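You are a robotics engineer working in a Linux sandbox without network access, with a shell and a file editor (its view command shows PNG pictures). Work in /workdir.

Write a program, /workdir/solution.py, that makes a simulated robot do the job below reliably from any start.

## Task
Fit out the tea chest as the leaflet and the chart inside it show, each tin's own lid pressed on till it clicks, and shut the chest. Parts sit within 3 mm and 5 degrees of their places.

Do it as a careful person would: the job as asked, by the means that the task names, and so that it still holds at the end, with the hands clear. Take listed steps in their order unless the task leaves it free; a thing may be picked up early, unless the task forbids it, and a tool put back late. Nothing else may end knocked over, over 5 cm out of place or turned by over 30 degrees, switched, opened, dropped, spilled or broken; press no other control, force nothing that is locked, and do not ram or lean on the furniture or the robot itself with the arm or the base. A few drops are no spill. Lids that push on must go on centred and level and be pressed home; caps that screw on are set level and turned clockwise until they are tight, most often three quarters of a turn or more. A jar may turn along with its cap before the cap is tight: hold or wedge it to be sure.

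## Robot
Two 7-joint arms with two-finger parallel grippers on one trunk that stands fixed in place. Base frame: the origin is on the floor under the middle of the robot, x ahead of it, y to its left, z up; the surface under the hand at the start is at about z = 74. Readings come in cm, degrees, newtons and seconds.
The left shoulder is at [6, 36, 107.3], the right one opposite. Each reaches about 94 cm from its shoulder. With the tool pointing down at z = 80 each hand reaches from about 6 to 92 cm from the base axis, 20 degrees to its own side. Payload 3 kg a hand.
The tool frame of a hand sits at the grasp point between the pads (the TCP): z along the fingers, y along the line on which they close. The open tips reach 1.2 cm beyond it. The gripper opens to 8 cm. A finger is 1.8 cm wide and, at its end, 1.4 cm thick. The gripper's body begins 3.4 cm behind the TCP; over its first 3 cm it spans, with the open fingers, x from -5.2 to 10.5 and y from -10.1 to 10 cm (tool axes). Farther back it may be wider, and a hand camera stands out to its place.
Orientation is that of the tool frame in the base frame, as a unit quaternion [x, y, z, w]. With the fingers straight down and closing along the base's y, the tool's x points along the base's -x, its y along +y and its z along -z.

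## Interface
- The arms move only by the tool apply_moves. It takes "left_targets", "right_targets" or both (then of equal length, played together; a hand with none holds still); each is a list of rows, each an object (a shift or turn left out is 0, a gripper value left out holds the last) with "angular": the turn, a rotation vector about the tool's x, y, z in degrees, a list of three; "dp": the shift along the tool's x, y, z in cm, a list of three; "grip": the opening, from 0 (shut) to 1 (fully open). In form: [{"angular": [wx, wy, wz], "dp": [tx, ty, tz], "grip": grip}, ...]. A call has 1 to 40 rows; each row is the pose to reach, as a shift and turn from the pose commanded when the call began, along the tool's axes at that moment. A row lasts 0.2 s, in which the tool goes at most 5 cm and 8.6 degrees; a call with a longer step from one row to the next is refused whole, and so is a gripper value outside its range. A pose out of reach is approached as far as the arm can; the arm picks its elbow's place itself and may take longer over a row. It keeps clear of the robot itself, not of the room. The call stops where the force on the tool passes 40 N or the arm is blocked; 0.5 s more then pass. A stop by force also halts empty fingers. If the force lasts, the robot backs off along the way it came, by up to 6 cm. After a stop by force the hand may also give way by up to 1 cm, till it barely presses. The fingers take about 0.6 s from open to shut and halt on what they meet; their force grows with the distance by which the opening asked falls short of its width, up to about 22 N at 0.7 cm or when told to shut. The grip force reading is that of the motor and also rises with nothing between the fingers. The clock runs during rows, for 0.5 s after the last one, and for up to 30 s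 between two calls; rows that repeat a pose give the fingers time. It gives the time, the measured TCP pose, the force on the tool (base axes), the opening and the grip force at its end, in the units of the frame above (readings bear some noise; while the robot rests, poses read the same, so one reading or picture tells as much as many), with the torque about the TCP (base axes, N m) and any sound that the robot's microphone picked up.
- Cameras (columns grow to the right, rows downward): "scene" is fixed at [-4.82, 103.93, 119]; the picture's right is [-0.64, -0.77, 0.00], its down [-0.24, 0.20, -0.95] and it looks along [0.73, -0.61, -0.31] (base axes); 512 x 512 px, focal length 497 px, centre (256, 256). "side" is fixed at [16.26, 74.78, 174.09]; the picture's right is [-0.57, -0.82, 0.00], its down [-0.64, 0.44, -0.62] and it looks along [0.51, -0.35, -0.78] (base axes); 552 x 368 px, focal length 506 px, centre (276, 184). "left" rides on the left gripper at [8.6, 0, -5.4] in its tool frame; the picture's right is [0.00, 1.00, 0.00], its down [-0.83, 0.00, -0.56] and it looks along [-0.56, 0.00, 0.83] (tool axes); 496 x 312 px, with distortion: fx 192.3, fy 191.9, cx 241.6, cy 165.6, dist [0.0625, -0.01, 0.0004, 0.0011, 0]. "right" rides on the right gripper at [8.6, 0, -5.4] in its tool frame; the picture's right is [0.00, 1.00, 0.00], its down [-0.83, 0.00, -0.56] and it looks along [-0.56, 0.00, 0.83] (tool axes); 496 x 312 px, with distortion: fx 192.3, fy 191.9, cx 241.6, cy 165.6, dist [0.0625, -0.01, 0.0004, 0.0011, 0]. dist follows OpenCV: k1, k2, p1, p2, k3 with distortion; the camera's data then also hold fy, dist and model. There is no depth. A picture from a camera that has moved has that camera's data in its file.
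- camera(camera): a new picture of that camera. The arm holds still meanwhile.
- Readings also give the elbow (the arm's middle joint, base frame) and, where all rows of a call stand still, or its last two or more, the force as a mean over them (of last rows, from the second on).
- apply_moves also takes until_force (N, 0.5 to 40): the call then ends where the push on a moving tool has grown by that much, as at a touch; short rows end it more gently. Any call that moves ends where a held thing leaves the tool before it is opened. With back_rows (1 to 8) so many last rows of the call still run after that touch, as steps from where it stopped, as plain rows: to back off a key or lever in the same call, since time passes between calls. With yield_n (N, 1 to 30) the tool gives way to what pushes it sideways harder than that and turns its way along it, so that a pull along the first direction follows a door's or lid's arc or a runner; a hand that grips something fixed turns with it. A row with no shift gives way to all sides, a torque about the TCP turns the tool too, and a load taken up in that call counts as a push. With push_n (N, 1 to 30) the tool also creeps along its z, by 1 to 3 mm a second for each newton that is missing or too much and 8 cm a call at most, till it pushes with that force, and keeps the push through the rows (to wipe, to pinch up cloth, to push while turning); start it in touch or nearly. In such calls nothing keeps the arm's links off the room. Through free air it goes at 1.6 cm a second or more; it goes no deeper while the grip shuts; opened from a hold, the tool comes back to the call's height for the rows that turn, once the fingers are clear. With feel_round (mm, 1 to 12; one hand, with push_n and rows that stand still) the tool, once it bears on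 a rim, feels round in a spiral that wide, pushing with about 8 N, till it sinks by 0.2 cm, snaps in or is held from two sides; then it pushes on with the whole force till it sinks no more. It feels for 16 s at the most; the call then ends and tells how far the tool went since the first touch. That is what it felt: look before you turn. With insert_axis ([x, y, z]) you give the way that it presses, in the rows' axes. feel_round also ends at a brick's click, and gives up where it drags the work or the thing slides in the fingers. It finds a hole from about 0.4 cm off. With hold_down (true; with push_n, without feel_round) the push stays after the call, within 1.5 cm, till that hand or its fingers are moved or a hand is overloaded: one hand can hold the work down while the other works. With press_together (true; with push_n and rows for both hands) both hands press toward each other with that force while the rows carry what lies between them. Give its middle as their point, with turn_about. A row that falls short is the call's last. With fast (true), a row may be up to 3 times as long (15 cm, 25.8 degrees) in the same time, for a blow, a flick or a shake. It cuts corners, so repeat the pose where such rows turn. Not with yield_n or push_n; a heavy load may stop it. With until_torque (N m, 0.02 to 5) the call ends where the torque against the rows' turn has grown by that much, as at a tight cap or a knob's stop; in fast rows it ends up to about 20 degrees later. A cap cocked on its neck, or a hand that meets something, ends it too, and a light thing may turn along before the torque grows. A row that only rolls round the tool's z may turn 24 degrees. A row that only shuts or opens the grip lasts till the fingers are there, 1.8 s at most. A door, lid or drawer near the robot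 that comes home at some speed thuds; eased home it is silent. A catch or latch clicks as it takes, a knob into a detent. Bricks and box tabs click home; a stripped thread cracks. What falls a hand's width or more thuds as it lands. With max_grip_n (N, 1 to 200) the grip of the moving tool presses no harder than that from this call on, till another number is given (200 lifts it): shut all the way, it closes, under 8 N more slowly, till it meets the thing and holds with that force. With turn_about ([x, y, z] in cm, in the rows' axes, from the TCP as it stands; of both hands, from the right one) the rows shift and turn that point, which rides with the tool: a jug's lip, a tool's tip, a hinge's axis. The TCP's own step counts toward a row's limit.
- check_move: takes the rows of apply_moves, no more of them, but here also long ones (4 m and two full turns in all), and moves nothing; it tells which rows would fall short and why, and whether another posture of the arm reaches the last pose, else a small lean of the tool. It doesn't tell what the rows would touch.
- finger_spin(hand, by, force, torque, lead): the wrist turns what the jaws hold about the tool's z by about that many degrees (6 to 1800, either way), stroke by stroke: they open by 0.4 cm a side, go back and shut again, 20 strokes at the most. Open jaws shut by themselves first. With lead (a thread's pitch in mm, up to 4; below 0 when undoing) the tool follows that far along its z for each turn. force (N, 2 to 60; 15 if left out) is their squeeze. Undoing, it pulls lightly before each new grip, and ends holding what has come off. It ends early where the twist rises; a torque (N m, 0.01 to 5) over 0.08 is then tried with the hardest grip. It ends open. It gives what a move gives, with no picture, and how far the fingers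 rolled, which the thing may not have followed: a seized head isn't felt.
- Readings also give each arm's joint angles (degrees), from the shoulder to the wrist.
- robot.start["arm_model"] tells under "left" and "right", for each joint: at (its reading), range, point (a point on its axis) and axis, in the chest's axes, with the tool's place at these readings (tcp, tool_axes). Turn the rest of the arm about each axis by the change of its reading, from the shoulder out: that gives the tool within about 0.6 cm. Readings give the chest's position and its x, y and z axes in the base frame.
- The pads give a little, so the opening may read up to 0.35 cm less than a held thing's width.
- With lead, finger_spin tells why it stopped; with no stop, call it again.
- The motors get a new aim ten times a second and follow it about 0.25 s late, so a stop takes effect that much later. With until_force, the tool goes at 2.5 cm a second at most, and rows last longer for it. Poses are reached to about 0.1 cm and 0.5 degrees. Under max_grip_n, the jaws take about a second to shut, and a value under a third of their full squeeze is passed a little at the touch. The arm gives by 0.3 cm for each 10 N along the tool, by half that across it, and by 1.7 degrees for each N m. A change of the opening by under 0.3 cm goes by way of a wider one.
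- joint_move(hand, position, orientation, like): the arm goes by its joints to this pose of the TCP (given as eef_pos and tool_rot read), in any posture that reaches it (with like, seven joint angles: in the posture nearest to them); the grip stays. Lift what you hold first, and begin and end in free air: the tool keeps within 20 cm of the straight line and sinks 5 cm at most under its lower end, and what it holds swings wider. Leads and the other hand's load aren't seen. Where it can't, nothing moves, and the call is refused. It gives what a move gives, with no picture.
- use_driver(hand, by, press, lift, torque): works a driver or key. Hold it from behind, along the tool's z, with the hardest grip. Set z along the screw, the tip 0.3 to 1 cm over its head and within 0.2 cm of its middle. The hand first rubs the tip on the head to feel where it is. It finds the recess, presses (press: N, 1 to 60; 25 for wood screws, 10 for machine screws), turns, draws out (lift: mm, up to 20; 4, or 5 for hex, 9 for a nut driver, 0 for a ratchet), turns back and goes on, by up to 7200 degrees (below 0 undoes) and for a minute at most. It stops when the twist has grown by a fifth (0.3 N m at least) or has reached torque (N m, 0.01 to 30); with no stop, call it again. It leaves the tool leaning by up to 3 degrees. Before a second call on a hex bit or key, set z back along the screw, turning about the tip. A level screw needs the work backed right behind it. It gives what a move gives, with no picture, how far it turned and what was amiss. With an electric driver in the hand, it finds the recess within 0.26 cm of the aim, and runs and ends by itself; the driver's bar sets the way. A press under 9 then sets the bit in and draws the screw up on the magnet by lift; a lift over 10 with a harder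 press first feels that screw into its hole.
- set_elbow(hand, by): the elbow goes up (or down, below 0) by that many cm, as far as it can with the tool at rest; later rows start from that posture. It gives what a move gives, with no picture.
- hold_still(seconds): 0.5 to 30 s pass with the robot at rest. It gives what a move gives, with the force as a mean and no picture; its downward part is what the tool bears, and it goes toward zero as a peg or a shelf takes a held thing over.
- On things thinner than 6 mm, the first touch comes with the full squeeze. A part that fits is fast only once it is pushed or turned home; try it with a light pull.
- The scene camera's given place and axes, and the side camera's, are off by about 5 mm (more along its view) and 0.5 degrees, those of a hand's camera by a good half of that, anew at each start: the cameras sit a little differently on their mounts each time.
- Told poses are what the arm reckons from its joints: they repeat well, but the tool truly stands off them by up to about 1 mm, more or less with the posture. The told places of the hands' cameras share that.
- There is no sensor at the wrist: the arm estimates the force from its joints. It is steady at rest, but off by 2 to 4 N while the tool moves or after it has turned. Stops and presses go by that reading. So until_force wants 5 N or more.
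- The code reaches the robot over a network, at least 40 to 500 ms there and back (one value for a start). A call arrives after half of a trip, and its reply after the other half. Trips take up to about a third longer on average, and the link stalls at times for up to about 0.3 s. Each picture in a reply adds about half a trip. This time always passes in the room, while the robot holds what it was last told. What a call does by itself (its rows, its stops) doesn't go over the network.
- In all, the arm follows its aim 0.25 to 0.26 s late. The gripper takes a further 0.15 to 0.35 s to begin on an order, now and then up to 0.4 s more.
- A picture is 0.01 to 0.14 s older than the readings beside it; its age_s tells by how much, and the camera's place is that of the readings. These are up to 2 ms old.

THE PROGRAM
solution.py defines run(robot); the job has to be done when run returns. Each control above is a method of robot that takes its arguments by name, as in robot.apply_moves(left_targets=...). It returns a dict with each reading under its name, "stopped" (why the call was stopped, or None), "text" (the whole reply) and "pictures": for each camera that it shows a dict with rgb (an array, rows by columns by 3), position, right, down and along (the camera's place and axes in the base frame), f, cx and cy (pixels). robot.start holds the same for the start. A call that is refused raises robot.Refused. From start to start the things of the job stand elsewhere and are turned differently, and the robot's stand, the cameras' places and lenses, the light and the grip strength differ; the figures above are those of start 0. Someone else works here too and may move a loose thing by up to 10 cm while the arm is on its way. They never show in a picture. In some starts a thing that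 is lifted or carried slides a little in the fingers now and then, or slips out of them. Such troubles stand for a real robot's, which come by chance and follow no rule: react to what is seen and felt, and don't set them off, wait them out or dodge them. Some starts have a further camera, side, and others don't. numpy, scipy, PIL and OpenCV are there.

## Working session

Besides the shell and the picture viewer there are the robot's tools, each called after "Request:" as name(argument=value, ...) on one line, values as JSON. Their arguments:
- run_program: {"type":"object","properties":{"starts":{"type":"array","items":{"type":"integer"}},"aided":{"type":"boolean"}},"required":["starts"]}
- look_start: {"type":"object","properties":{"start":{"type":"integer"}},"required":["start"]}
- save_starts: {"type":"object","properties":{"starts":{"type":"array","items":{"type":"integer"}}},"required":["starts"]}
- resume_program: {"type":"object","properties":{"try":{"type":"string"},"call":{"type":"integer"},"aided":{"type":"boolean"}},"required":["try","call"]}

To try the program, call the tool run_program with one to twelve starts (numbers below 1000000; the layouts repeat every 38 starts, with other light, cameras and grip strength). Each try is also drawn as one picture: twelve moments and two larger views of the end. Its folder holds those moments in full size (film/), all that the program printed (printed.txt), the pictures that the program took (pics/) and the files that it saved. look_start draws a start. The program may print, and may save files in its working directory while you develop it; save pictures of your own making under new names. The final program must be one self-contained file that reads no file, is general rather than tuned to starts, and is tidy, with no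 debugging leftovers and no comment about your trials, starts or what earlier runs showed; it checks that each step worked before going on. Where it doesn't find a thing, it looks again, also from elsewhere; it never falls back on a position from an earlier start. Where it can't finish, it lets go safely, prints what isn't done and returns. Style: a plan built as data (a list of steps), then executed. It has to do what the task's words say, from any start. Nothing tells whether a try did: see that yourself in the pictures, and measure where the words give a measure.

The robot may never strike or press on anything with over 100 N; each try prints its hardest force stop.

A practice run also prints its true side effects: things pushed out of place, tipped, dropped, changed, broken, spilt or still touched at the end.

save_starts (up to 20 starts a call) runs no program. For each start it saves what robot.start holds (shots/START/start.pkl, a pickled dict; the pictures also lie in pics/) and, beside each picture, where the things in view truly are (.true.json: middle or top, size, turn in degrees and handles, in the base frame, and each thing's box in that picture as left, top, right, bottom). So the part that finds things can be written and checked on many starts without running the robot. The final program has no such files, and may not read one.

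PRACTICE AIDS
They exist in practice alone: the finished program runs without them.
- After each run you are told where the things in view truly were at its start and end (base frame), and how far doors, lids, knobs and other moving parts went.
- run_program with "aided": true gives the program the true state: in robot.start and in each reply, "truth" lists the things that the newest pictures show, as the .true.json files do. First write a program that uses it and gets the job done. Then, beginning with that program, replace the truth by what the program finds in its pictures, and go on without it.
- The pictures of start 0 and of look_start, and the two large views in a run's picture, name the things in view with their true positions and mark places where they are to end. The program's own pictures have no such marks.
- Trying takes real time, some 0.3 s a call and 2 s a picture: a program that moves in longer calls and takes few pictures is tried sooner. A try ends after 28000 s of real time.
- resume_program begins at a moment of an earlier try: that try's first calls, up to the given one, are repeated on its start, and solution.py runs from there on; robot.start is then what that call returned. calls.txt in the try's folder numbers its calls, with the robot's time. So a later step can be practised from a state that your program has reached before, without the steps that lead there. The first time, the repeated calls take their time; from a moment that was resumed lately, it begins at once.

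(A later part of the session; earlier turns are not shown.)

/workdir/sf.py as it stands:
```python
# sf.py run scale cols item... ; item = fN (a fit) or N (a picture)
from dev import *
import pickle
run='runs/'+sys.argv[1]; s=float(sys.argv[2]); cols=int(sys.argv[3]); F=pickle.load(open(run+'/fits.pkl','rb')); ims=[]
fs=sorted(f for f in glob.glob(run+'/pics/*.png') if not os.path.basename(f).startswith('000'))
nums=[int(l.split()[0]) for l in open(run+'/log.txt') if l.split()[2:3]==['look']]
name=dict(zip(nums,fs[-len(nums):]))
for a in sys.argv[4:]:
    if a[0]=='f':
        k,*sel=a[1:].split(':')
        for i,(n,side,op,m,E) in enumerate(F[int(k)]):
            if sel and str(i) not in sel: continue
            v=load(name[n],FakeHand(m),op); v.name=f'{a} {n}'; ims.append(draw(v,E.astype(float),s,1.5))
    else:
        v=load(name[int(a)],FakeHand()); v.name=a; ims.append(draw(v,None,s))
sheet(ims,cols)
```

```bash
cd /workdir && cat tracing.py dev.py; awk '/^=== .* 18 /,/^=== .* 22 /' runs/023_start9/log.txt | cut -c1-210 | head -150
```

```text
# ---- development tracing (not part of the final program)
import time as _time, traceback as _tb, pickle as _pickle, sys as _sys
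_log = open("log.txt", "w"); _n = [0]; _job = []
def _say(*a): print(*a, file=_log, flush=True)
def _r(v, n=2): return np.round(np.asarray(v, float), n).tolist()
def _who(): return "<".join([f.name for f in _tb.extract_stack()[::-1][2:] if f.name not in ("play", "move", "run", "go") and f.name[0] not in "_<"][:3])
_play, _look, _fit, _init, _run0 = Hand.play, Hand.look, fit, Job.__init__, run
_known = ("left_", "right_", "chest ", "time_s", "left joints", "right joints")
def _p(self, rows, **o):
    _n[0] += 1; ok = _play(self, rows, **o); j = _job[0]
    extra = [l for l in self.text.split("\n") if l and not l.startswith(_known) and not l.startswith("stopped in")]
    el = [l for l in self.text.split("\n") if l.startswith(self.side + "_elbow")]
    loc = _r(j.chest.inverse()(self.pose.p)) if j.chest is not None else ""
    _say(f"{_n[0]:3d} {self.side[0]} {_who()} n{len(rows)} {o or ''} p{_r(self.pose.p,1)} c{loc} h{self.pose.heading:.0f} F{_r(self.force,1)} w{self.opening}",
         el[0][11:] if self.side == "right" and el else "", (self.stopped or "").replace("the force on the tool changed by as much as was asked; the commanded pose now lies on the row's line, as far along as the tool got", "F"), extra or "")
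    return ok
def _l(self):
    _n[0] += 1; v = _look(self); v.number = _n[0]; _say(f"{_n[0]:3d} {self.side[0]} look {_who()}"); return v
_fits = []
def fit(views, outline, pose, sigma, *a, **k):
    f = _fit(views, outline, pose, sigma, *a, **k); w = _who()
    if "recognise" not in w and "find_cover" not in w and not (w.startswith("centre") and f.support < 0.5) and not ("check_load" in w and len(a[0]) == 3):
        d = pose.inverse() * f.pose
        _say(f"      fit#{len(_fits)} {w} {[v.number for v in views]} d{_r(d.p)} r{_r(d.spin(),1)} -> {_r(f.pose.p)} {f.pose.yaw:.1f} s{f.support:.2f} n{f.count}",
             f"mount {_r(views[0].hand.mount.p)} {_r(views[0].hand.mount.spin())}" if k.get("calibrate") else "")
        _fits.append([(v.number, v.hand.side, v.opening, _r([*v.hand.mount.p, *v.hand.mount.spin()], 4),
                       placed(outline(f.pose.inverse()(v.camera.p)), f.pose).astype("float32")) for v in views])
    return f
def _i(self, robot): _init(self, robot); _job.append(self)
Hand.play, Hand.look, Job.__init__ = _p, _l, _i
def _state(j):
    P = lambda p: None if p is None else (p.p, p.R)
    return dict(chest=P(j.chest), tray=P(j.tray), tray_home=P(j.tray_home), angle=j.angle, lm=P(j.left.mount), rm=P(j.right.mount),
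                chart={k: v.name for k, v in j.chart.items()}, things={k: (P(t.pose), t.fitted) for k, t in j.things.items()}, call=_n[0])
def _restore(j, s):
    P = lambda p: None if p is None else Pose(p[0], np.array(p[1]))
    j.chest, j.tray, j.tray_home, j.angle, j.left.mount, j.right.mount = P(s["chest"]), P(s["tray"]), P(s["tray_home"]), s["angle"], P(s["lm"]), P(s["rm"])
    j.chart = {k: j.things[v] for k, v in s["chart"].items()}; _n[0] = s["call"]
    for k, (p, f) in s["things"].items(): j.things[k].pose, j.things[k].fitted = P(p), f
_states = {}
def _wrap(i, task, step):
    def _w(job, *a):
        if _RESUME and i < _RESUME[0]: return
        if _RESUME and i == _RESUME[0] and not _states: _restore(job, _pickle.loads(_RESUME[1]))
        if _STOP is not None and i >= _STOP: return
        _states.setdefault(i, _state(job)); _pickle.dump(_states, open("states.pkl", "wb"))
        _say(f"=== step {i} after call {_n[0]}: {task}"); t = _time.process_time()
        try: return step(job, *a)
        except Setback as e: _say("!!! setback", e); raise
        finally:
            _say(f"    cpu {_time.process_time()-t:.1f}"); _pickle.dump(_fits, open("fits.pkl", "wb"))
            if i == 0: _say({k: v.name for k, v in job.chart.items()}); _say({k: None if t.pose is None else _r(t.pose.p, 1) for k, t in job.things.items()})
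            if _sys.exc_info()[0] is None: _states[i + 1] = _state(job); _pickle.dump(_states, open("states.pkl", "wb"))
    return _w
PLAN = [(t, _wrap(i, t, s), a) for i, (t, s, a) in enumerate(PLAN)]

def _probe(j, thing):
    v = j.left.look(); hid = 0 if thing.shape is LID else ENTRY
    f = _fit([v], lambda eye: thing.shape.outline(eye, hid), thing.pose, (0.3, 0.3, 0, 0, 0, 0), (7, 5, 3, 2, 1.5))
    _say("   probe", thing.name, _r(j.chest.inverse()(f.pose.p)), _r(j.left.pose.R.T @ (f.pose.p - thing.pose.p)), f.support)
import json, glob, cv2, numpy as np, os, sys
from scipy.spatial.transform import Rotation
def build(parts=None):
    fs=parts or sorted(glob.glob('/workdir/src/p*.py'))
    return '\n\n'.join(open(f).read() for f in fs)
exec(build())
CAM=Pose((8.6,0,-5.4),np.array([[0,1,0],[-.8277,0,-.5612],[-.5612,0,.8277]]).T)
u,_,v=np.linalg.svd(CAM.R); CAM.R=u@v
class FakeHand:
    def __init__(s,m=None): s.mount=Pose().nudged(np.zeros(6) if m is None else np.array(m,float)); s.opening=8.
def load(f,hand,opening=8.):
    f=f[:-4] if f.endswith('.png') else f
    d=json.load(open(f+'.json')); d['rgb']=cv2.imread(f+'.png')[...,::-1]
    u,_,v=np.linalg.svd(np.array([d[k] for k in ("right","down","along")],float).T)
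    hand.pose=Pose(d['position'],u@v)*CAM.inverse(); hand.opening=opening
    w=View(d,hand); w.name=f; return w
def draw(view,edges=None,s=3,span=None,image=None,pts=None,gamma=0.7,mask=False):
    im=cv2.resize(view.rgb[...,::-1],None,fx=s,fy=s,interpolation=cv2.INTER_CUBIC).clip(0,255)
    im=(255*(im/255.)**gamma).astype('uint8').copy()
    if mask: im[cv2.resize(view.free,None,fx=s,fy=s,interpolation=cv2.INTER_NEAREST)==0,2]=200
    def dot(p,c): cv2.circle(im,tuple(int(round(16*((a+.5)*s-.5))) for a in p),14,c,-1,cv2.LINE_AA,4)
    if edges is not None and len(edges):
        if span:
            e,found,ac,ok=match(view,edges,span,view.smooth if image is None else image)
            at=view.project(e[:,:3])
            for p,q,k in zip(at,found,ok): dot(p,(0,255,0) if k and np.linalg.norm(p-q)<1 else (0,0,255))
        else:
            for p in view.project(edges[:,:3]): dot(p,(0,255,0))
    if pts is not None:
        for p in view.project(np.array(pts)).reshape(-1,2): dot(p,(255,255,0))
    im=cv2.rotate(im,cv2.ROTATE_180)
    cv2.putText(im,view.name.split('/')[-1],(5,16),0,0.5,(0,255,255),1)
    return im
def sheet(ims,cols,out='tmp/a.png'):
    ims=list(ims)
    H=max(i.shape[0] for i in ims); W=max(i.shape[1] for i in ims)
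    ims=[cv2.copyMakeBorder(i,0,H-i.shape[0],0,W-i.shape[1],0) for i in ims]
    while len(ims)%cols: ims.append(np.zeros_like(ims[0]))
    cv2.imwrite(out,np.vstack([np.hstack(ims[i:i+cols]) for i in range(0,len(ims),cols)]))
def rect(view,o,u,v,ur,vr,ppc,step=1):
    import camlib
    a=np.arange(ur[0],ur[1],1/ppc); b=np.arange(vr[0],vr[1],1/ppc)
    P=np.array(o,float)+a[None,:,None]*np.array(u,float)+b[:,None,None]*np.array(v,float)
    m=view.project(P).astype('float32')
    return camlib.grid(cv2.remap(view.rgb[...,::-1].copy(),m,None,cv2.INTER_CUBIC).clip(0,255).astype('uint8'),ur,vr,ppc,step)
=== step 18 after call 352: press the yellow lid on
   grip -45.00000000000001 15.999999999999972 1.3116349165203245 0.479833818927486
353 l travel<look_from<take_round n11  p[62.8, 5.6, 80.1] c[-15.11, -22.03, 6.08] h-10 F[0.0, -0.6, -0.5] w6.89   
354 l look look_from<take_round<press_on
      fit#182 stand<spot<take_round [354] d[-0.1, 0.15, 0.04] r[0.0, 0.0, 0.0] -> [62.65, 5.64, 74.95] 35.0 s0.98 n59 
      fit#183 stand<spot<take_round [354] d[0.02, -0.02, 0.0] r[0.0, 0.0, 0.0] -> [62.69, 5.64, 74.91] 35.0 s0.92 n55 
355 l take_round<press_on<fit_lid n1  p[62.8, 5.6, 79.0] c[-15.12, -22.05, 4.97] h-10 F[0.0, -1.4, -0.4] w6.89   
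356 l pick<take_round<press_on n5 {'until_force': 7} p[62.6, 5.7, 76.6] c[-15.23, -21.91, 2.6] h-10 F[-0.3, -0.1, 0.5] w6.89   
357 l grip<pick<take_round n1  p[62.6, 5.7, 76.5] c[-15.25, -21.87, 2.5] h-10 F[-0.8, -1.5, 0.8] w5.11   
358 l pick<take_round<press_on n3  p[62.6, 5.7, 78.6] c[-15.23, -21.88, 4.57] h-10 F[-0.6, -0.5, 0.4] w5.11   
359 l travel<look_from<press_on n9  p[74.6, 27.1, 87.9] c[0.45, -3.06, 13.85] h-34 F[-1.8, -0.2, 0.5] w5.11   
360 l look look_from<press_on<fit_lid
      fit#184 check_chest<press_on<fit_lid [360] d[-0.01, -0.0, 0.01] r[0.0, 0.0, -0.0] -> [73.54, 30.02, 74.02] 10.6 s0.91 n111 
      fit#185 check_load<press_on<fit_lid [360] d[-0.01, -0.0, 0.01] r[0.0, -0.1, -0.0] -> [74.74, 26.97, 87.37] 146.2 s0.55 n22 
   in hand [-0.08, -0.01, 0.53] [0.1, 4.6, -0.0] 0.55 22
      fit#186 press_on<fit_lid [360] d[0.03, -0.05, 0.0] r[0.0, 0.0, 0.0] -> [77.26, 27.47, 75.01] 10.5 s0.88 n50 
361 l press_on<fit_lid n4  p[76.9, 27.8, 83.8] c[2.91, -2.78, 9.79] h-35 F[-0.9, -1.0, -0.2] w5.11   
362 l settle<press_on<fit_lid n1  p[76.9, 27.8, 83.8] c[2.91, -2.81, 9.83] h-35 F[-1.1, -1.0, -0.1] w5.11   
363 l press_on<fit_lid n12 {'until_force': 7} p[77.0, 27.6, 82.0] c[2.93, -2.98, 8.0] h-35 F[0.3, -1.8, 0.5] w5.11  stopped in row 12 (left hand): F ['heard: snap']
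364 l press_on<fit_lid n1  p[76.9, 27.6, 82.3] c[2.91, -2.95, 8.26] h-35 F[0.8, -1.1, -1.0] w5.11   
365 l settle<set_down<press_on n1  p[76.8, 27.7, 82.3] c[2.77, -2.91, 8.26] h-35 F[1.4, -0.6, -0.9] w5.11   
366 l settle<set_down<press_on n1  p[76.9, 27.8, 82.2] c[2.9, -2.85, 8.22] h-35 F[0.9, -0.5, 0.1] w5.11   
367 l set_down<press_on<fit_lid n5 {'until_force': 5} p[76.9, 27.8, 82.0] c[2.86, -2.84, 7.97] h-35 F[0.3, 0.1, 1.0] w5.11  stopped in row 5 (left hand): F 
368 l grip<let_go<set_down n1  p[76.8, 27.8, 82.0] c[2.83, -2.77, 7.98] h-35 F[0.6, 0.0, 0.1] w6.02   
369 l look set_down<press_on<fit_lid
   probe yellow lid [3.11, -3.07, 6.17] [0.03, 0.03, -0.01] 0.39215686274509803
370 l set_down<press_on<fit_lid n5  p[76.8, 27.8, 84.0] c[2.85, -2.75, 9.95] h-35 F[0.2, 0.9, 0.2] w6.02   
371 l travel<look_from<centre n2  p[74.9, 27.4, 86.4] c[0.84, -2.86, 12.44] h-35 F[-0.3, 1.7, -2.2] w6.02   
372 l look look_from<centre<fit_lid
      fit#187 check_chest<centre<fit_lid [372] d[-0.03, -0.07, 0.05] r[0.0, 0.0, 0.1] -> [73.52, 29.95, 74.06] 10.7 s0.92 n126 
      fit#188 centre<fit_lid [372] d[-0.18, -0.03, 0.0] r[0.0, 0.0, 0.0] -> [77.33, 27.4, 80.21] 10.7 s0.66 n40 
      fit#189 centre<fit_lid [372] d[-0.01, -0.21, 0.0] r[0.0, 0.0, 0.0] -> [77.01, 27.57, 80.21] 10.7 s0.75 n46 
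      fit#190 centre<fit_lid [372] d[0.22, 0.05, 0.0] r[0.0, 0.0, 0.0] -> [77.0, 27.56, 80.21] 10.7 s0.72 n44 
      fit#191 centre<fit_lid [372] d[0.0, 0.19, 0.0] r[0.0, 0.0, 0.0] -> [77.29, 27.36, 80.21] 10.7 s0.61 n37 
   off yellow lid [-0.11, 0.12]
    cpu 0.9
=== step 19 after call 372: press the blue lid on
   grip 45.00000000000001 12.000000000000028 1.0683547510178215 0.4866078109882319
373 l travel<look_from<take_round n13  p[71.3, -12.9, 80.2] c[-10.17, -41.73, 6.24] h-10 F[-2.2, 1.3, -1.1] w6.89   
374 l look look_from<take_round<press_on
      fit#192 stand<spot<take_round [374] d[-0.21, -0.17, 0.01] r[0.0, 0.0, 0.0] -> [71.01, -12.83, 74.92] -55.0 s0.98 n59 
      fit#193 stand<spot<take_round [374] d[0.0, 0.0, 0.0] r[0.0, 0.0, 0.0] -> [71.01, -12.83, 74.91] -55.0 s0.98 n59 
375 l take_round<press_on<fit_lid n2  p[71.0, -12.8, 78.9] c[-10.4, -41.55, 4.89] h-10 F[-0.9, 1.6, -1.3] w6.89   
376 l pick<take_round<press_on n5 {'until_force': 7} p[71.0, -12.8, 76.6] c[-10.43, -41.56, 2.57] h-10 F[-0.2, 0.9, 0.7] w6.89   
377 l grip<pick<take_round n1  p[71.0, -12.8, 76.6] c[-10.43, -41.55, 2.54] h-10 F[-0.1, 1.1, 0.4] w5.11   
378 l pick<take_round<press_on n3  p[71.0, -12.8, 78.5] c[-10.41, -41.56, 4.47] h-10 F[-0.4, -1.3, -0.6] w5.11   
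379 l travel<look_from<press_on n15  p[66.2, 37.9, 88.0] c[-5.74, 9.22, 14.04] h56 F[1.4, -1.0, -0.5] w5.11   
380 l look look_from<press_on<fit_lid
      fit#194 check_chest<press_on<fit_lid [380] d[0.07, 0.06, 0.03] r[0.0, 0.0, -0.0] -> [73.58, 30.02, 74.04] 10.7 s0.76 n104 
      fit#195 check_load<press_on<fit_lid [380] d[-0.0, -0.01, 0.0] r[-0.1, -0.1, 0.0] -> [66.25, 37.99, 88.15] -124.3 s0.87 n33 
   in hand [-0.11, -0.04, -0.08] [-0.2, -1.2, 0.1] 0.87 33
      fit#196 press_on<fit_lid [380] d[-0.04, 0.11, 0.0] r[0.0, 0.0, 0.0] -> [68.72, 38.61, 75.01] 10.9 s0.88 n50 
381 l press_on<fit_lid n5  p[68.7, 38.6, 83.3] c[-3.18, 9.33, 9.33] h55 F[-0.4, -1.2, 0.5] w5.11   
382 l settle<press_on<fit_lid n1  p[68.8, 38.5, 83.4] c[-3.12, 9.24, 9.42] h55 F[-0.6, -1.4, -0.6] w5.11   
383 l press_on<fit_lid n13 {'until_force': 7} p[68.8, 38.5, 82.8] c[-3.1, 9.23, 8.75] h55 F[0.4, 0.3, 0.3] w5.11  stopped in row 8 (left hand): F 
384 l press_on<fit_lid n9 {'until_force': 20} p[68.8, 38.5, 82.4] c[-3.11, 9.25, 8.38] h56 F[0.6, -0.2, 2.6] w5.14  stopped in row 9 (left hand): F 
!!! setback the blue lid did not click
    cpu 0.8
385 l get_clear<stand_back<recover n5  p[68.7, 38.6, 86.3] c[-3.22, 9.32, 12.32] h56 F[0.8, 1.4, 1.0] w5.14   
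386 l travel<look_from<sweep n8  p[61.9, 58.1, 102.9] c[-6.27, 29.71, 28.9] h-0 F[0.7, 2.2, 0.5] w5.14   
387 l look look_from<sweep<survey
388 l travel<look_from<sweep n5  p[62.1, 40.0, 103.0] c[-9.42, 11.91, 28.97] h0 F[-1.0, 2.0, 1.3] w5.14   
389 l look look_from<sweep<survey
390 l travel<look_from<sweep n5  p[62.1, 22.0, 103.0] c[-12.78, -5.79, 28.98] h0 F[0.0, 0.3, 0.6] w5.14   
391 l look look_from<sweep<survey
392 l travel<look_from<sweep n5  p[61.9, 4.0, 103.0] c[-16.26, -23.38, 29.01] h0 F[-0.3, 1.7, 0.5] w5.14   
393 l look look_from<sweep<survey
      fit#197 survey<recover [387, 389, 391, 393] d[-0.01, 0.02, 0.0] r[0.0, 0.0, -0.1] -> [73.56, 30.04, 74.01] 10.6 s0.76 n750 
=== step 19 after call 393: press the blue lid on
394 l travel<look_from<press_on n10  p[66.4, 38.0, 87.8] c[-5.61, 9.18, 13.77] h55 F[0.8, 1.2, 0.6] w5.14   
395 l look look_from<press_on<fit_lid
      fit#198 check_chest<press_on<fit_lid [395] d[-0.01, -0.05, 0.02] r[0.0, 0.0, 0.1] -> [73.56, 29.99, 74.03] 10.7 s0.80 n109 
      fit#199 check_load<press_on<fit_lid [395] d[0.01, 0.0, -0.01] r[-0.0, 0.0, 0.0] -> [66.36, 38.04, 87.78] -124.6 s0.41 n16 
!!! setback the blue lid is not to be seen in the fingers
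    cpu 0.2
396 l get_clear<stand_back<recover n4  p[66.3, 38.1, 91.8] c[-5.66, 9.29, 17.76] h56 F[0.3, 2.1, 1.9] w5.14   
397 l travel<put_back<stand_back n15  p[70.9, -12.8, 79.6] c[-10.48, -41.53, 5.61] h-10 F[0.8, -0.3, 1.5] w5.14   
398 l settle<put_back<stand_back n1  p[70.9, -12.8, 78.9] c[-10.53, -41.57, 4.89] h-10 F[-0.4, -0.8, 2.1] w5.14   
399 l settle<put_back<stand_back n1  p[70.9, -12.8, 78.6] c[-10.52, -41.58, 4.57] h-10 F[-0.6, -0.8, 1.2] w5.14   
400 l put_back<stand_back<recover n29 {'until_force': 10} p[71.0, -12.8, 76.4] c[-10.43, -41.57, 2.42] h-10 F[-1.7, 3.7, 4.1] w5.14   
401 l grip<let_go<put_back n1  p[71.0, -12.8, 76.4] c[-10.43, -41.57, 2.42] h-10 F[0.1, 2.1, -0.1] w6.72   
402 l put_back<stand_back<recover n3  p[71.0, -12.8, 79.2] c[-10.47, -41.56, 5.16] h-10 F[-0.7, 1.2, -0.8] w6.72   
403 l travel<look_from<sweep n21  p[61.9, 57.9, 103.3] c[-6.31, 29.63, 29.28] h-0 F[0.6, 1.1, -1.2] w8.01   
404 l look look_from<sweep<survey
405 l travel<look_from<sweep n5  p[62.1, 40.0, 103.0] c[-9.41, 11.91, 28.95] h0 F[-0.5, 2.9, -0.4] w8.01   
406 l look look_from<sweep<survey
407 l travel<look_from<sweep n5  p[62.0, 22.0, 103.0] c[-12.85, -5.69, 29.03] h0 F[0.2, 1.0, -0.6] w8.01   
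408 l look look_from<sweep<survey
409 l travel<look_from<sweep n5  p[62.0, 4.2, 103.0] c[-16.16, -23.25, 29.0] h0 F[-1.8, 0.4, -0.5] w8.01   
410 l look look_from<sweep<survey
      fit#200 survey<recover [404, 406, 408, 410] d[0.02, 0.06, 0.0] r[0.0, 0.0, -0.1] -> [73.57, 30.05, 74.01] 10.6 s0.89 n865 
411 l travel<look_from<sweep n4  p[56.0, -2.0, 93.9] c[-23.12, -28.35, 19.91] h0 F[0.5, 0.6, 0.7] w8.01   
412 l look look_from<sweep<survey
413 l travel<look_from<sweep n8  p[56.1, 25.8, 94.0] c[-17.98, -0.93, 20.0] h0 F[0.8, 0.4, 0.0] w8.01   
414 l look look_from<sweep<survey
415 l travel<look_from<sweep n7  p[56.0, 50.2, 94.0] c[-13.54, 22.98, 19.95] h-0 F[0.3, 0.4, 0.4] w8.01   
416 l look look_from<sweep<survey
417 l travel<look_from<sweep n4  p[56.0, 63.9, 94.1] c[-11.02, 36.46, 20.07] h-0 F[0.4, 0.3, -1.8] w8.01   
418 l look look_from<sweep<survey
      fit#201 find_tray<survey<recover [404, 406, 408, 410, 412, 414, 416, 418] d[0.21, -0.27, 0.0] r[0.0, 0.0, -0.5] -> [74.26, -3.63, 74.01] -0.5 s0.65 n402 
      fit#202 find_tray<survey<recover [404, 406, 408, 410, 412, 414, 416, 418] d[0.18, -0.22, 0.0] r[0.0, 0.0, -0.5] -> [68.89, -3.58, 74.01] -0.5 s0.45 n263 
      fit#203 find_tray<survey<recover [404, 406, 408, 410, 412, 414, 416, 418] d[0.1, 0.03, 0.0] r[0.0, 0.0, -0.2] -> [74.15, 1.0, 74.01] -0.2 s0.31 n209 
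      fit#204 find_tray<survey<recover [404, 406, 408, 410, 412, 414, 416, 418] d[-0.32, -0.33, 0.0] r[0.0, 0.0, -0.6] -> [81.39, -3.7, 74.01] -0.6 s0.43 n279 
=== step 19 after call 418: press the blue lid on
   grip -45.00000000000001 12.000000000000028 1.2612603399598044 0.4731435396295218
419 l travel<look_from<take_round n22  p[71.3, -12.8, 79.9] c[-10.12, -41.73, 5.89] h-10 F[1.5, 0.1, 0.1] w6.89   
420 l look look_from<take_round<press_on
      fit#205 stand<spot<take_round [420] d[-0.07, 0.07, 0.06] r[0.0, 0.0, 0.0] -> [70.97, -12.82, 74.97] 35.0 s0.95 n57 
      fit#206 stand<spot<take_round [420] d[0.03, -0.04, 0.0] r[0.0, 0.0, 0.0] -> [71.01, -12.84, 74.91] 35.0 s0.98 n59 
421 l take_round<press_on<fit_lid n1  p[71.0, -12.8, 79.0] c[-10.34, -41.67, 5.04] h-10 F[0.8, -0.8, -0.3] w6.89   
422 l pick<take_round<press_on n5 {'until_force': 7} p[71.0, -12.8, 76.5] c[-10.38, -41.69, 2.51] h-10 F[-0.6, 2.2, 1.6] w6.89   
423 l grip<pick<take_round n1  p[71.0, -12.8, 76.5] c[-10.4, -41.7, 2.5] h-10 F[0.0, 1.9, 2.0] w5.08   
424 l pick<take_round<press_on n3  p[71.0, -12.8, 78.5] c[-10.41, -41.69, 4.46] h-10 F[0.0, 1.6, 0.4] w5.08   
425 l travel<look_from<press_on n15  p[66.3, 38.2, 87.6] c[-5.61, 9.32, 13.6] h-34 F[1.7, 1.0, 1.3] w5.08   
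426 l look look_from<press_on<fit_lid
      fit#207 check_chest<press_on<fit_lid [426] d[-0.01, -0.03, 0.0] r[0.0, 0.0, -0.0] -> [73.56, 30.02, 74.01] 10.5 s0.73 n137 
      fit#208 check_load<press_on<fit_lid [426] d[0.01, 0.0, -0.01] r[-0.1, -0.0, 0.0] -> [66.31, 38.22, 87.69] 145.7 s0.84 n31 
   in hand [0.02, 0.01, -0.08] [-0.3, -1.4, 0.1] 0.84 31
      fit#209 press_on<fit_lid [426] d[0.05, -0.07, 0.0] r[0.0, 0.0, 0.0] -> [68.78, 38.56, 75.01] 10.8 s0.54 n27 
427 l press_on<fit_lid n5  p[68.8, 38.7, 83.4] c[-3.06, 9.36, 9.35] h-35 F[0.0, 0.8, 1.0] w5.08   
428 l settle<press_on<fit_lid n1  p[68.8, 38.6, 83.4] c[-3.09, 9.28, 9.35] h-35 F[0.1, 1.6, 0.9] w5.08   
429 l settle<press_on<fit_lid n1  p[68.8, 38.6, 83.4] c[-3.09, 9.32, 9.36] h-35 F[-0.1, 1.8, 0.2] w5.08   
430 l press_on<fit_lid n12 {'until_force': 7} p[68.8, 38.6, 82.8] c[-3.07, 9.27, 8.8] h-35 F[-1.2, 0.6, 1.3] w5.08  stopped in row 6 (left hand): F 
431 l press_on<fit_lid n10 {'until_force': 20} p[68.9, 38.5, 82.3] c[-3.02, 9.2, 8.29] h-34 F[0.4, 0.5, 0.6] w5.11  stopped in row 10 (left hand): F 
!!! setback the blue lid did not click
    cpu 0.7
432 l get_clear<stand_back<recover n5  p[68.8, 38.5, 86.3] c[-3.12, 9.25, 12.33] h-34 F[0.2, -0.9, -0.2] w5.11   
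433 l travel<put_back<stand_back n15  p[71.2, -12.8, 79.6] c[-10.14, -41.72, 5.62] h-10 F[1.7, -1.1, -0.8] w5.11   
434 l settle<put_back<stand_back n1  p[71.1, -12.9, 78.9] c[-10.26, -41.71, 4.88] h-10 F[2.4, -0.8, -0.8] w5.11   
435 l settle<put_back<stand_back n1  p[71.0, -12.9, 78.6] c[-10.37, -41.74, 4.57] h-10 F[2.7, -1.5, -0.1] w5.11   
436 l put_back<stand_back<recover n29 {'until_force': 10} p[71.0, -12.8, 76.5] c[-10.34, -41.67, 2.48] h-10 F[-3.6, 2.4, 6.8] w5.11   
437 l grip<let_go<put_back n1  p[71.0, -12.8, 76.5] c[-10.35, -41.67, 2.47] h-10 F[-0.4, 0.8, 0.9] w6.68   
438 l put_back<stand_back<recover n3  p[71.0, -12.8, 79.2] c[-10.36, -41.65, 5.14] h-10 F[-1.3, 0.7, -0.7] w6.68   
439 l travel<look_from<sweep n21  p[62.3, 58.0, 103.2] c[-5.98, 29.58, 29.16] h-0 F[-2.6, -0.1, -0.8] w7.98   
440 l look look_from<sweep<survey
441 l travel<look_from<sweep n5  p[62.0, 40.2, 102.9] c[-9.47, 12.08, 28.91] h0 F[-2.5, 0.5, 0.2] w7.98   
442 l look look_from<sweep<survey
443 l travel<look_from<sweep n5  p[62.0, 21.9, 102.9] c[-12.87, -5.86, 28.88] h0 F[-3.2, 0.6, -0.6] w7.98   
444 l look look_from<sweep<survey
445 l travel<look_from<sweep n5  p[62.0, 4.1, 103.0] c[-16.13, -23.35, 29.01] h0 F[-1.9, 1.5, 0.4] w7.98   
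446 l look look_from<sweep<survey
      fit#210 survey<recover [440, 442, 444, 446] d[-0.0, 0.02, 0.0] r[0.0, 0.0, 0.0] -> [73.55, 30.04, 74.01] 10.6 s0.87 n857 
447 l travel<look_from<sweep n4  p[56.0, -2.1, 94.1] c[-23.15, -28.36, 20.07] h-0 F[-0.6, 1.1, -0.2] w7.98   
448 l look look_from<sweep<survey
449 l travel<look_from<sweep n8  p[56.0, 25.8, 93.9] c[-18.01, -0.9, 19.93] h0 F[-0.3, 1.2, 0.1] w7.98   
450 l look look_from<sweep<survey
451 l travel<look_from<sweep n7  p[56.1, 50.0, 94.0] c[-13.53, 22.86, 19.99] h-0 F[-2.0, 0.3, 0.7] w7.98   
452 l look look_from<sweep<survey
453 l travel<look_from<sweep n4  p[56.0, 64.0, 94.0] c[-11.06, 36.62, 19.94] h0 F[-2.6, 0.9, 0.2] w7.98   
454 l look look_from<sweep<survey
```

```bash
cd /workdir && for r in 023_start9 023_start6 023_start13; do echo $r; grep -E "l press_on<fit_lid n[0-9]+ \{|in hand|^=== step (16|17|18|19|20|21)|grip " runs/$r/log.txt | awk '/step 16/,0' | cut -c1-175; done
```

```text
023_start9
=== step 16 after call 303: press the green lid on
   grip 40.0 12.000000000000028 1.2158654300628116 0.4815191207386804
   in hand [-0.03, -0.04, -0.01] [0.2, -1.3, -0.1] 0.76 29
314 l press_on<fit_lid n12 {'until_force': 7} p[74.9, 39.8, 81.8] c[3.12, 9.35, 7.84] h51 F[1.2, -0.6, -0.3] w5.11  stopped in row 12 (left hand): F ['heard: snap']
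=== step 17 after call 334: press the red lid on
   grip 45.00000000000001 15.999999999999972 1.1278766793089887 0.48526024302779236
   in hand [-0.02, -0.03, 0.02] [-0.1, -0.5, 0.0] 0.84 32
345 l press_on<fit_lid n12 {'until_force': 7} p[76.0, 33.7, 82.0] c[3.15, 3.13, 7.95] h55 F[0.3, 1.2, 1.1] w5.11  stopped in row 11 (left hand): F ['heard: snap']
=== step 18 after call 352: press the yellow lid on
   grip -45.00000000000001 15.999999999999972 1.3116349165203245 0.479833818927486
   in hand [-0.08, -0.01, 0.53] [0.1, 4.6, -0.0] 0.55 22
363 l press_on<fit_lid n12 {'until_force': 7} p[77.0, 27.6, 82.0] c[2.93, -2.98, 8.0] h-35 F[0.3, -1.8, 0.5] w5.11  stopped in row 12 (left hand): F ['heard: snap']
=== step 19 after call 372: press the blue lid on
   grip 45.00000000000001 12.000000000000028 1.0683547510178215 0.4866078109882319
   in hand [-0.11, -0.04, -0.08] [-0.2, -1.2, 0.1] 0.87 33
383 l press_on<fit_lid n13 {'until_force': 7} p[68.8, 38.5, 82.8] c[-3.1, 9.23, 8.75] h55 F[0.4, 0.3, 0.3] w5.11  stopped in row 8 (left hand): F 
384 l press_on<fit_lid n9 {'until_force': 20} p[68.8, 38.5, 82.4] c[-3.11, 9.25, 8.38] h56 F[0.6, -0.2, 2.6] w5.14  stopped in row 9 (left hand): F 
=== step 19 after call 393: press the blue lid on
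=== step 19 after call 418: press the blue lid on
   grip -45.00000000000001 12.000000000000028 1.2612603399598044 0.4731435396295218
   in hand [0.02, 0.01, -0.08] [-0.3, -1.4, 0.1] 0.84 31
430 l press_on<fit_lid n12 {'until_force': 7} p[68.8, 38.6, 82.8] c[-3.07, 9.27, 8.8] h-35 F[-1.2, 0.6, 1.3] w5.08  stopped in row 6 (left hand): F 
431 l press_on<fit_lid n10 {'until_force': 20} p[68.9, 38.5, 82.3] c[-3.02, 9.2, 8.29] h-34 F[0.4, 0.5, 0.6] w5.11  stopped in row 10 (left hand): F 
=== step 19 after call 454: press the blue lid on
   grip 40.0 12.000000000000028 1.3111290297235314 0.49908649196729593
   in hand [-0.06, -0.02, -0.12] [-0.1, -1.4, 0.0] 0.84 32
465 l press_on<fit_lid n13 {'until_force': 7} p[68.7, 38.6, 81.8] c[-3.14, 9.32, 7.81] h50 F[0.7, -0.8, 1.3] w5.08  stopped in row 11 (left hand): F ['heard: snap']
=== step 20 after call 483: press the white lid on
   grip -45.00000000000001 12.000000000000028 3.9291517168851353 0.47301170761764144
   in hand [0.04, 0.05, -0.11] [-0.2, -1.2, 0.0] 0.89 34
494 l press_on<fit_lid n12 {'until_force': 7} p[69.9, 32.6, 81.8] c[-3.08, 3.15, 7.79] h-35 F[-1.0, -0.6, 1.0] w5.11  stopped in row 12 (left hand): F ['heard: snap']
=== step 21 after call 513: press the purple lid on
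   grip 45.00000000000001 12.000000000000028 0.3215968234397888 0.42915297682382825
   in hand [-0.07, -0.04, 0.09] [0.3, -2.3, -0.1] 0.76 29
523 l press_on<fit_lid n12 {'until_force': 7} p[71.2, 26.4, 82.8] c[-2.97, -3.06, 8.84] h55 F[0.8, -0.1, 1.6] w5.11  stopped in row 6 (left hand): F 
524 l press_on<fit_lid n9 {'until_force': 20} p[71.1, 26.5, 82.3] c[-3.05, -3.02, 8.27] h56 F[-0.1, 0.4, -0.2] w5.14  stopped in row 8 (left hand): F 
=== step 21 after call 533: press the purple lid on
=== step 21 after call 558: press the purple lid on
   grip 45.00000000000001 12.000000000000028 0.2681564917091279 0.4490431322990007
   in hand [0.07, -0.01, -0.08] [0.1, -3.4, -0.0] 0.47 18
569 l press_on<fit_lid n12 {'until_force': 7} p[71.3, 26.6, 82.8] c[-2.85, -2.96, 8.77] h56 F[-1.6, -0.5, 0.5] w5.08  stopped in row 7 (left hand): F 
570 l press_on<fit_lid n9 {'until_force': 20} p[71.3, 26.5, 82.3] c[-2.89, -2.99, 8.33] h56 F[-0.1, -0.3, -0.1] w5.11  stopped in row 9 (left hand): F 
=== step 21 after call 593: press the purple lid on
   grip 45.00000000000001 12.000000000000028 0.3086011454957003 0.4529381331423492
   in hand [-0.06, -0.04, -0.02] [0.2, -1.3, -0.0] 0.7 26
603 l press_on<fit_lid n12 {'until_force': 7} p[71.2, 26.5, 81.8] c[-2.98, -3.0, 7.79] h55 F[-2.2, -0.9, 0.0] w5.08  stopped in row 11 (left hand): F ['heard: snap']
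023_start6
=== step 16 after call 294: press the green lid on
   grip 40.0 12.000000000000028 1.2158654300628116 0.3895167688649086
   in hand [-0.16, 0.04, -0.01] [-0.4, -0.5, 0.1] 0.82 31
306 l press_on<fit_lid n12 {'until_force': 7} p[70.8, 38.5, 81.9] c[3.02, 9.32, 7.89] h51 F[0.8, -0.4, 2.3] w5.08  stopped in row 11 (left hand): F ['heard: snap']
=== step 17 after call 315: press the red lid on
   grip 45.00000000000001 15.999999999999972 1.1278766793089887 0.41902564351144456
   in hand [-0.08, 0.01, 0.09] [-0.2, -1.4, 0.1] 0.92 35
327 l press_on<fit_lid n13 {'until_force': 7} p[72.1, 32.4, 81.9] c[3.1, 3.09, 7.92] h56 F[1.4, -0.6, 1.6] w5.08  stopped in row 11 (left hand): F ['heard: snap']
=== step 18 after call 334: press the yellow lid on
   grip -45.00000000000001 15.999999999999972 0.8868732710791871 0.4600068346517361
   in hand [-0.01, 0.05, -0.06] [-0.2, -1.4, 0.1] 0.97 37
345 l press_on<fit_lid n13 {'until_force': 7} p[73.3, 26.3, 81.8] c[3.07, -3.15, 7.86] h-34 F[0.3, 0.8, 2.9] w5.08  stopped in row 12 (left hand): F ['heard: snap']
=== step 19 after call 352: press the blue lid on
   grip 40.0 12.000000000000028 0.9091017846833154 0.45022205897827305
   in hand [-0.08, -0.0, -0.04] [-0.0, -1.3, 0.0] 0.82 31
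363 l press_on<fit_lid n13 {'until_force': 7} p[64.8, 37.2, 81.8] c[-3.06, 9.33, 7.8] h52 F[1.8, -0.3, 0.7] w5.08  stopped in row 12 (left hand): F ['heard: snap']
=== step 20 after call 372: press the white lid on
   grip -45.00000000000001 12.000000000000028 3.9291517168851353 0.4968062659236585
   in hand [-0.08, 0.03, -0.01] [0.0, -1.8, -0.0] 0.79 31
383 l press_on<fit_lid n13 {'until_force': 7} p[66.1, 31.2, 81.8] c[-3.02, 3.07, 7.77] h-34 F[0.2, -1.0, 0.7] w5.08  stopped in row 11 (left hand): F ['heard: snap']
=== step 21 after call 391: press the purple lid on
   grip 45.00000000000001 12.000000000000028 0.5173901644859651 0.49905299932738467
   in hand [-0.09, 0.01, 0.01] [-0.0, -0.4, 0.0] 0.75 30
402 l press_on<fit_lid n13 {'until_force': 7} p[67.3, 25.0, 81.8] c[-3.15, -3.18, 7.86] h56 F[0.4, 0.2, 0.1] w5.1  stopped in row 12 (left hand): F ['heard: snap']
023_start13
=== step 16 after call 296: press the green lid on
   grip 40.0 12.000000000000028 1.2158654300628116 0.41343163509416714
   in hand [-0.06, -0.03, 0.02] [0.4, -1.6, -0.1] 0.74 28
308 l press_on<fit_lid n13 {'until_force': 7} p[75.7, 34.6, 81.9] c[3.12, 9.32, 7.91] h17 F[0.1, 0.3, 0.2] w5.08  stopped in row 12 (left hand): F ['heard: snap']
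=== step 17 after call 317: press the red lid on
   grip 45.00000000000001 15.999999999999972 1.1278766793089887 0.45620107675006016
   in hand [-0.13, -0.01, -0.01] [-0.1, -1.8, 0.0] 0.69 27
328 l press_on<fit_lid n13 {'until_force': 7} p[73.2, 28.8, 82.7] c[3.07, 3.02, 8.67] h22 F[0.4, -0.7, 0.4] w5.08  stopped in row 7 (left hand): F 
329 l press_on<fit_lid n9 {'until_force': 20} p[73.3, 28.8, 81.8] c[3.08, 3.08, 7.77] h22 F[-0.1, 1.1, 11.3] w5.08   ['heard: snap']
=== step 18 after call 338: press the yellow lid on
   grip -45.00000000000001 15.999999999999972 0.7319131456295978 0.42277606553967173
   in hand [0.03, 0.01, -0.08] [-0.2, -1.4, 0.1] 0.69 27
348 l press_on<fit_lid n13 {'until_force': 7} p[71.0, 23.2, 81.9] c[3.18, -3.08, 7.84] h-67 F[0.3, -1.4, 0.5] w5.1  stopped in row 12 (left hand): F ['heard: snap']
=== step 19 after call 355: press the blue lid on
   grip 45.00000000000001 12.000000000000028 0.42276795976923154 0.4783044110278749
   in hand [0.04, -0.03, -0.02] [0.3, -0.3, -0.1] 0.76 29
367 l press_on<fit_lid n12 {'until_force': 7} p[70.1, 37.1, 81.9] c[-3.05, 9.41, 7.83] h22 F[-2.0, 0.9, -0.2] w5.08  stopped in row 12 (left hand): F ['heard: snap']
=== step 20 after call 375: press the white lid on
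   grip 45.00000000000001 8.0 3.853505705353461 0.48322987906520654
   in hand [-0.01, -0.04, -0.07] [0.1, -1.3, -0.0] 0.79 31
387 l press_on<fit_lid n12 {'until_force': 7} p[67.6, 31.3, 81.8] c[-3.1, 3.17, 7.79] h22 F[0.1, 0.5, 1.6] w5.08  stopped in row 11 (left hand): F ['heard: snap']
=== step 21 after call 394: press the purple lid on
   grip 45.00000000000001 12.000000000000028 0.5935184672916645 0.4560765486099574
   in hand [-0.09, -0.0, -0.04] [-0.4, -1.2, 0.1] 0.75 30
406 l press_on<fit_lid n12 {'until_force': 7} p[65.2, 25.5, 81.9] c[-3.11, -3.13, 7.86] h22 F[0.8, 0.7, 2.4] w5.12  stopped in row 11 (left hand): F ['heard: snap']
```

```bash
cd /workdir && python sf.py 023_start9 2 2 f195 f199 f208 f185
```

```text
(no output)
```

View /workdir/tmp/a.png

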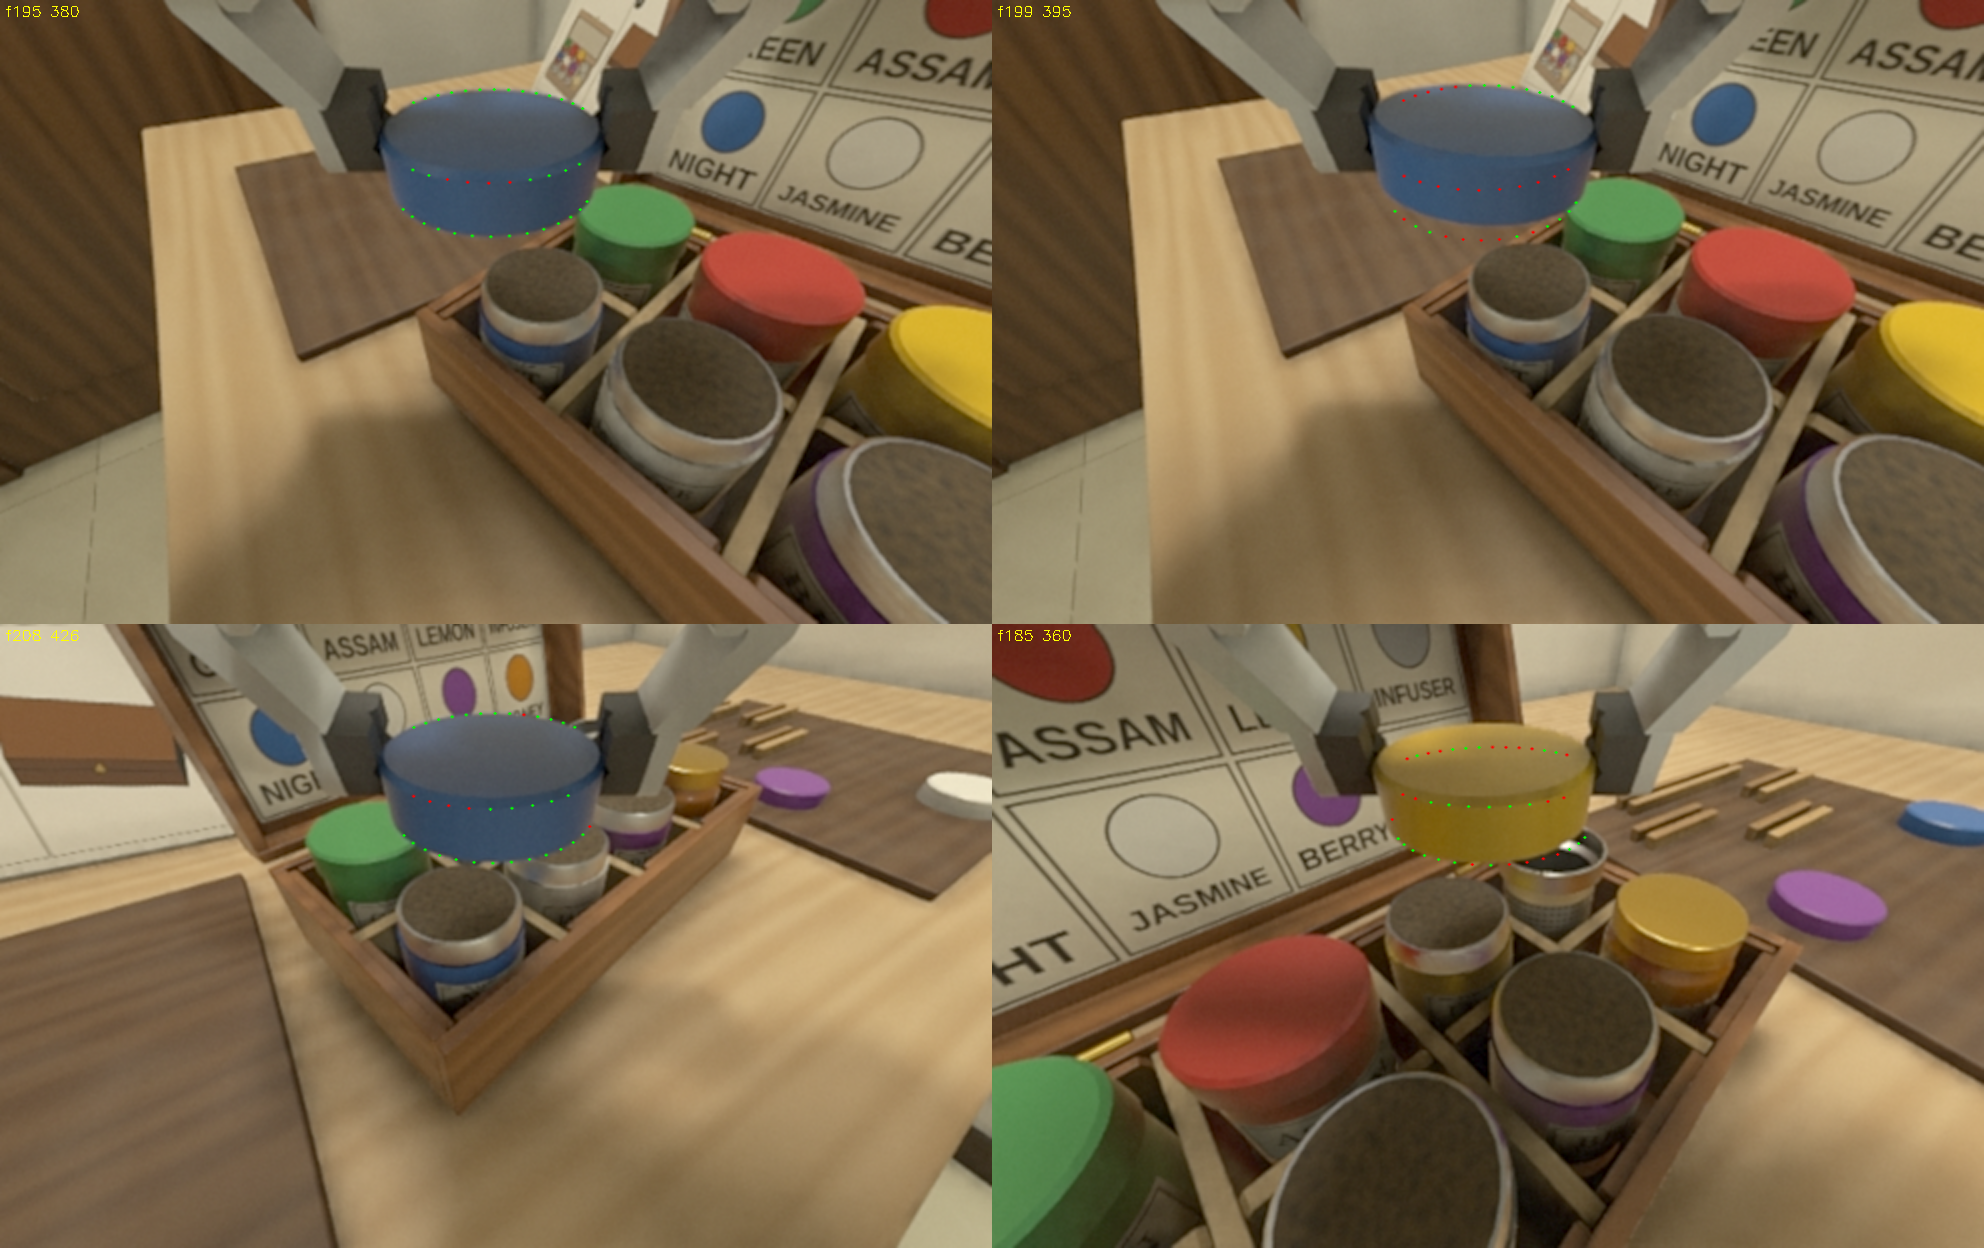

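```bash
cd /workdir && grep -nE "^ *(10[5-9]|11[0-9]|12[0-9]|13[0-2]) " runs/023_start37/log.txt | cut -c1-150; python sf.py 023_start37 2 2 120 122 124 131
```

```text
171:105 l look look_from<take_divider<fit_divider
173:106 l travel<look_from<take_divider n8  p[65.4, -4.5, 82.0] c[-9.09, -34.45, 7.98] h-90 F[1.1, -2.7, 1.9] w2.85   
174:107 l look look_from<take_divider<fit_divider
176:108 l take_divider<fit_divider n1  p[65.3, -4.5, 80.8] c[-9.17, -34.47, 6.76] h-90 F[2.3, -2.5, 2.3] w2.85   
177:109 l pick<take_divider<fit_divider n5 {'until_force': 7} p[65.4, -4.5, 78.4] c[-9.06, -34.45, 4.45] h-91 F[0.3, -0.7, 0.6] w2.85   
178:110 l grip<pick<take_divider n1  p[65.4, -4.4, 78.4] c[-9.06, -34.43, 4.42] h-91 F[0.4, -0.6, 0.1] w0.53   
179:111 l pick<take_divider<fit_divider n3  p[65.4, -4.5, 80.4] c[-9.1, -34.45, 6.37] h-91 F[-0.3, 0.3, -1.8] w0.53   
180:112 l travel<fit_divider n14  p[69.0, 9.0, 86.1] c[-6.2, -20.79, 12.08] h-48 F[-1.1, 0.7, -1.8] w0.0  stopped in row 9 (left hand): the held thing
183:113 l get_clear<stand_back<recover n4  p[69.0, 9.0, 90.1] c[-6.25, -20.84, 16.07] h-48 F[0.0, 1.1, -3.6] w0.0   
184:114 l travel<look_from<sweep n13  p[61.9, 57.9, 103.2] c[-15.93, 27.66, 29.22] h0 F[-2.6, 2.7, -5.3] w8.02   
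185:115 l look look_from<sweep<survey
186:116 l travel<look_from<sweep n5  p[62.0, 40.0, 102.9] c[-14.86, 9.73, 28.88] h0 F[-2.1, 4.4, -4.3] w8.02   
187:117 l look look_from<sweep<survey
188:118 l travel<look_from<sweep n5  p[62.0, 22.2, 103.1] c[-13.9, -8.04, 29.09] h0 F[-1.1, 3.6, -4.7] w8.02   
189:119 l look look_from<sweep<survey
190:120 l travel<look_from<sweep n5  p[61.9, 4.0, 103.0] c[-13.01, -26.24, 29.01] h-0 F[-1.4, 3.7, -5.4] w8.02   
191:121 l look look_from<sweep<survey
193:122 l travel<look_from<sweep n4  p[55.9, -2.0, 94.0] c[-18.71, -32.56, 20.05] h0 F[-2.6, 3.5, -3.2] w8.02   
194:123 l look look_from<sweep<survey
195:124 l travel<look_from<sweep n8  p[56.2, 25.9, 94.0] c[-19.92, -4.62, 19.99] h-0 F[-2.3, 3.1, -3.3] w8.02   
196:125 l look look_from<sweep<survey
197:126 l travel<look_from<sweep n7  p[56.0, 50.0, 94.1] c[-21.45, 19.41, 20.08] h-0 F[-1.7, 2.3, -3.5] w8.02   
198:127 l look look_from<sweep<survey
199:128 l travel<look_from<sweep n4  p[56.0, 64.0, 93.9] c[-22.14, 33.34, 19.93] h0 F[-1.0, 2.1, -3.4] w8.02   
200:129 l look look_from<sweep<survey
206:130 l travel<look_from<take_divider n17  p[61.6, -2.4, 86.8] c[-13.04, -32.58, 12.79] h-40 F[-1.5, 1.3, -2.5] w8.02   
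207:131 l look look_from<take_divider<fit_divider
209:132 l travel<look_from<take_divider n8  p[65.6, -4.6, 82.0] c[-8.88, -34.61, 7.97] h-91 F[-0.2, -0.6, -0.6] w2.81   Traceback (most recent call last):
  File "/workdir/sf.py", line 15, in <module>
    v=load(name[int(a)],FakeHand()); v.name=a; ims.append(draw(v,None,s))
           ~~~~^^^^^^^^
KeyError: 120
```

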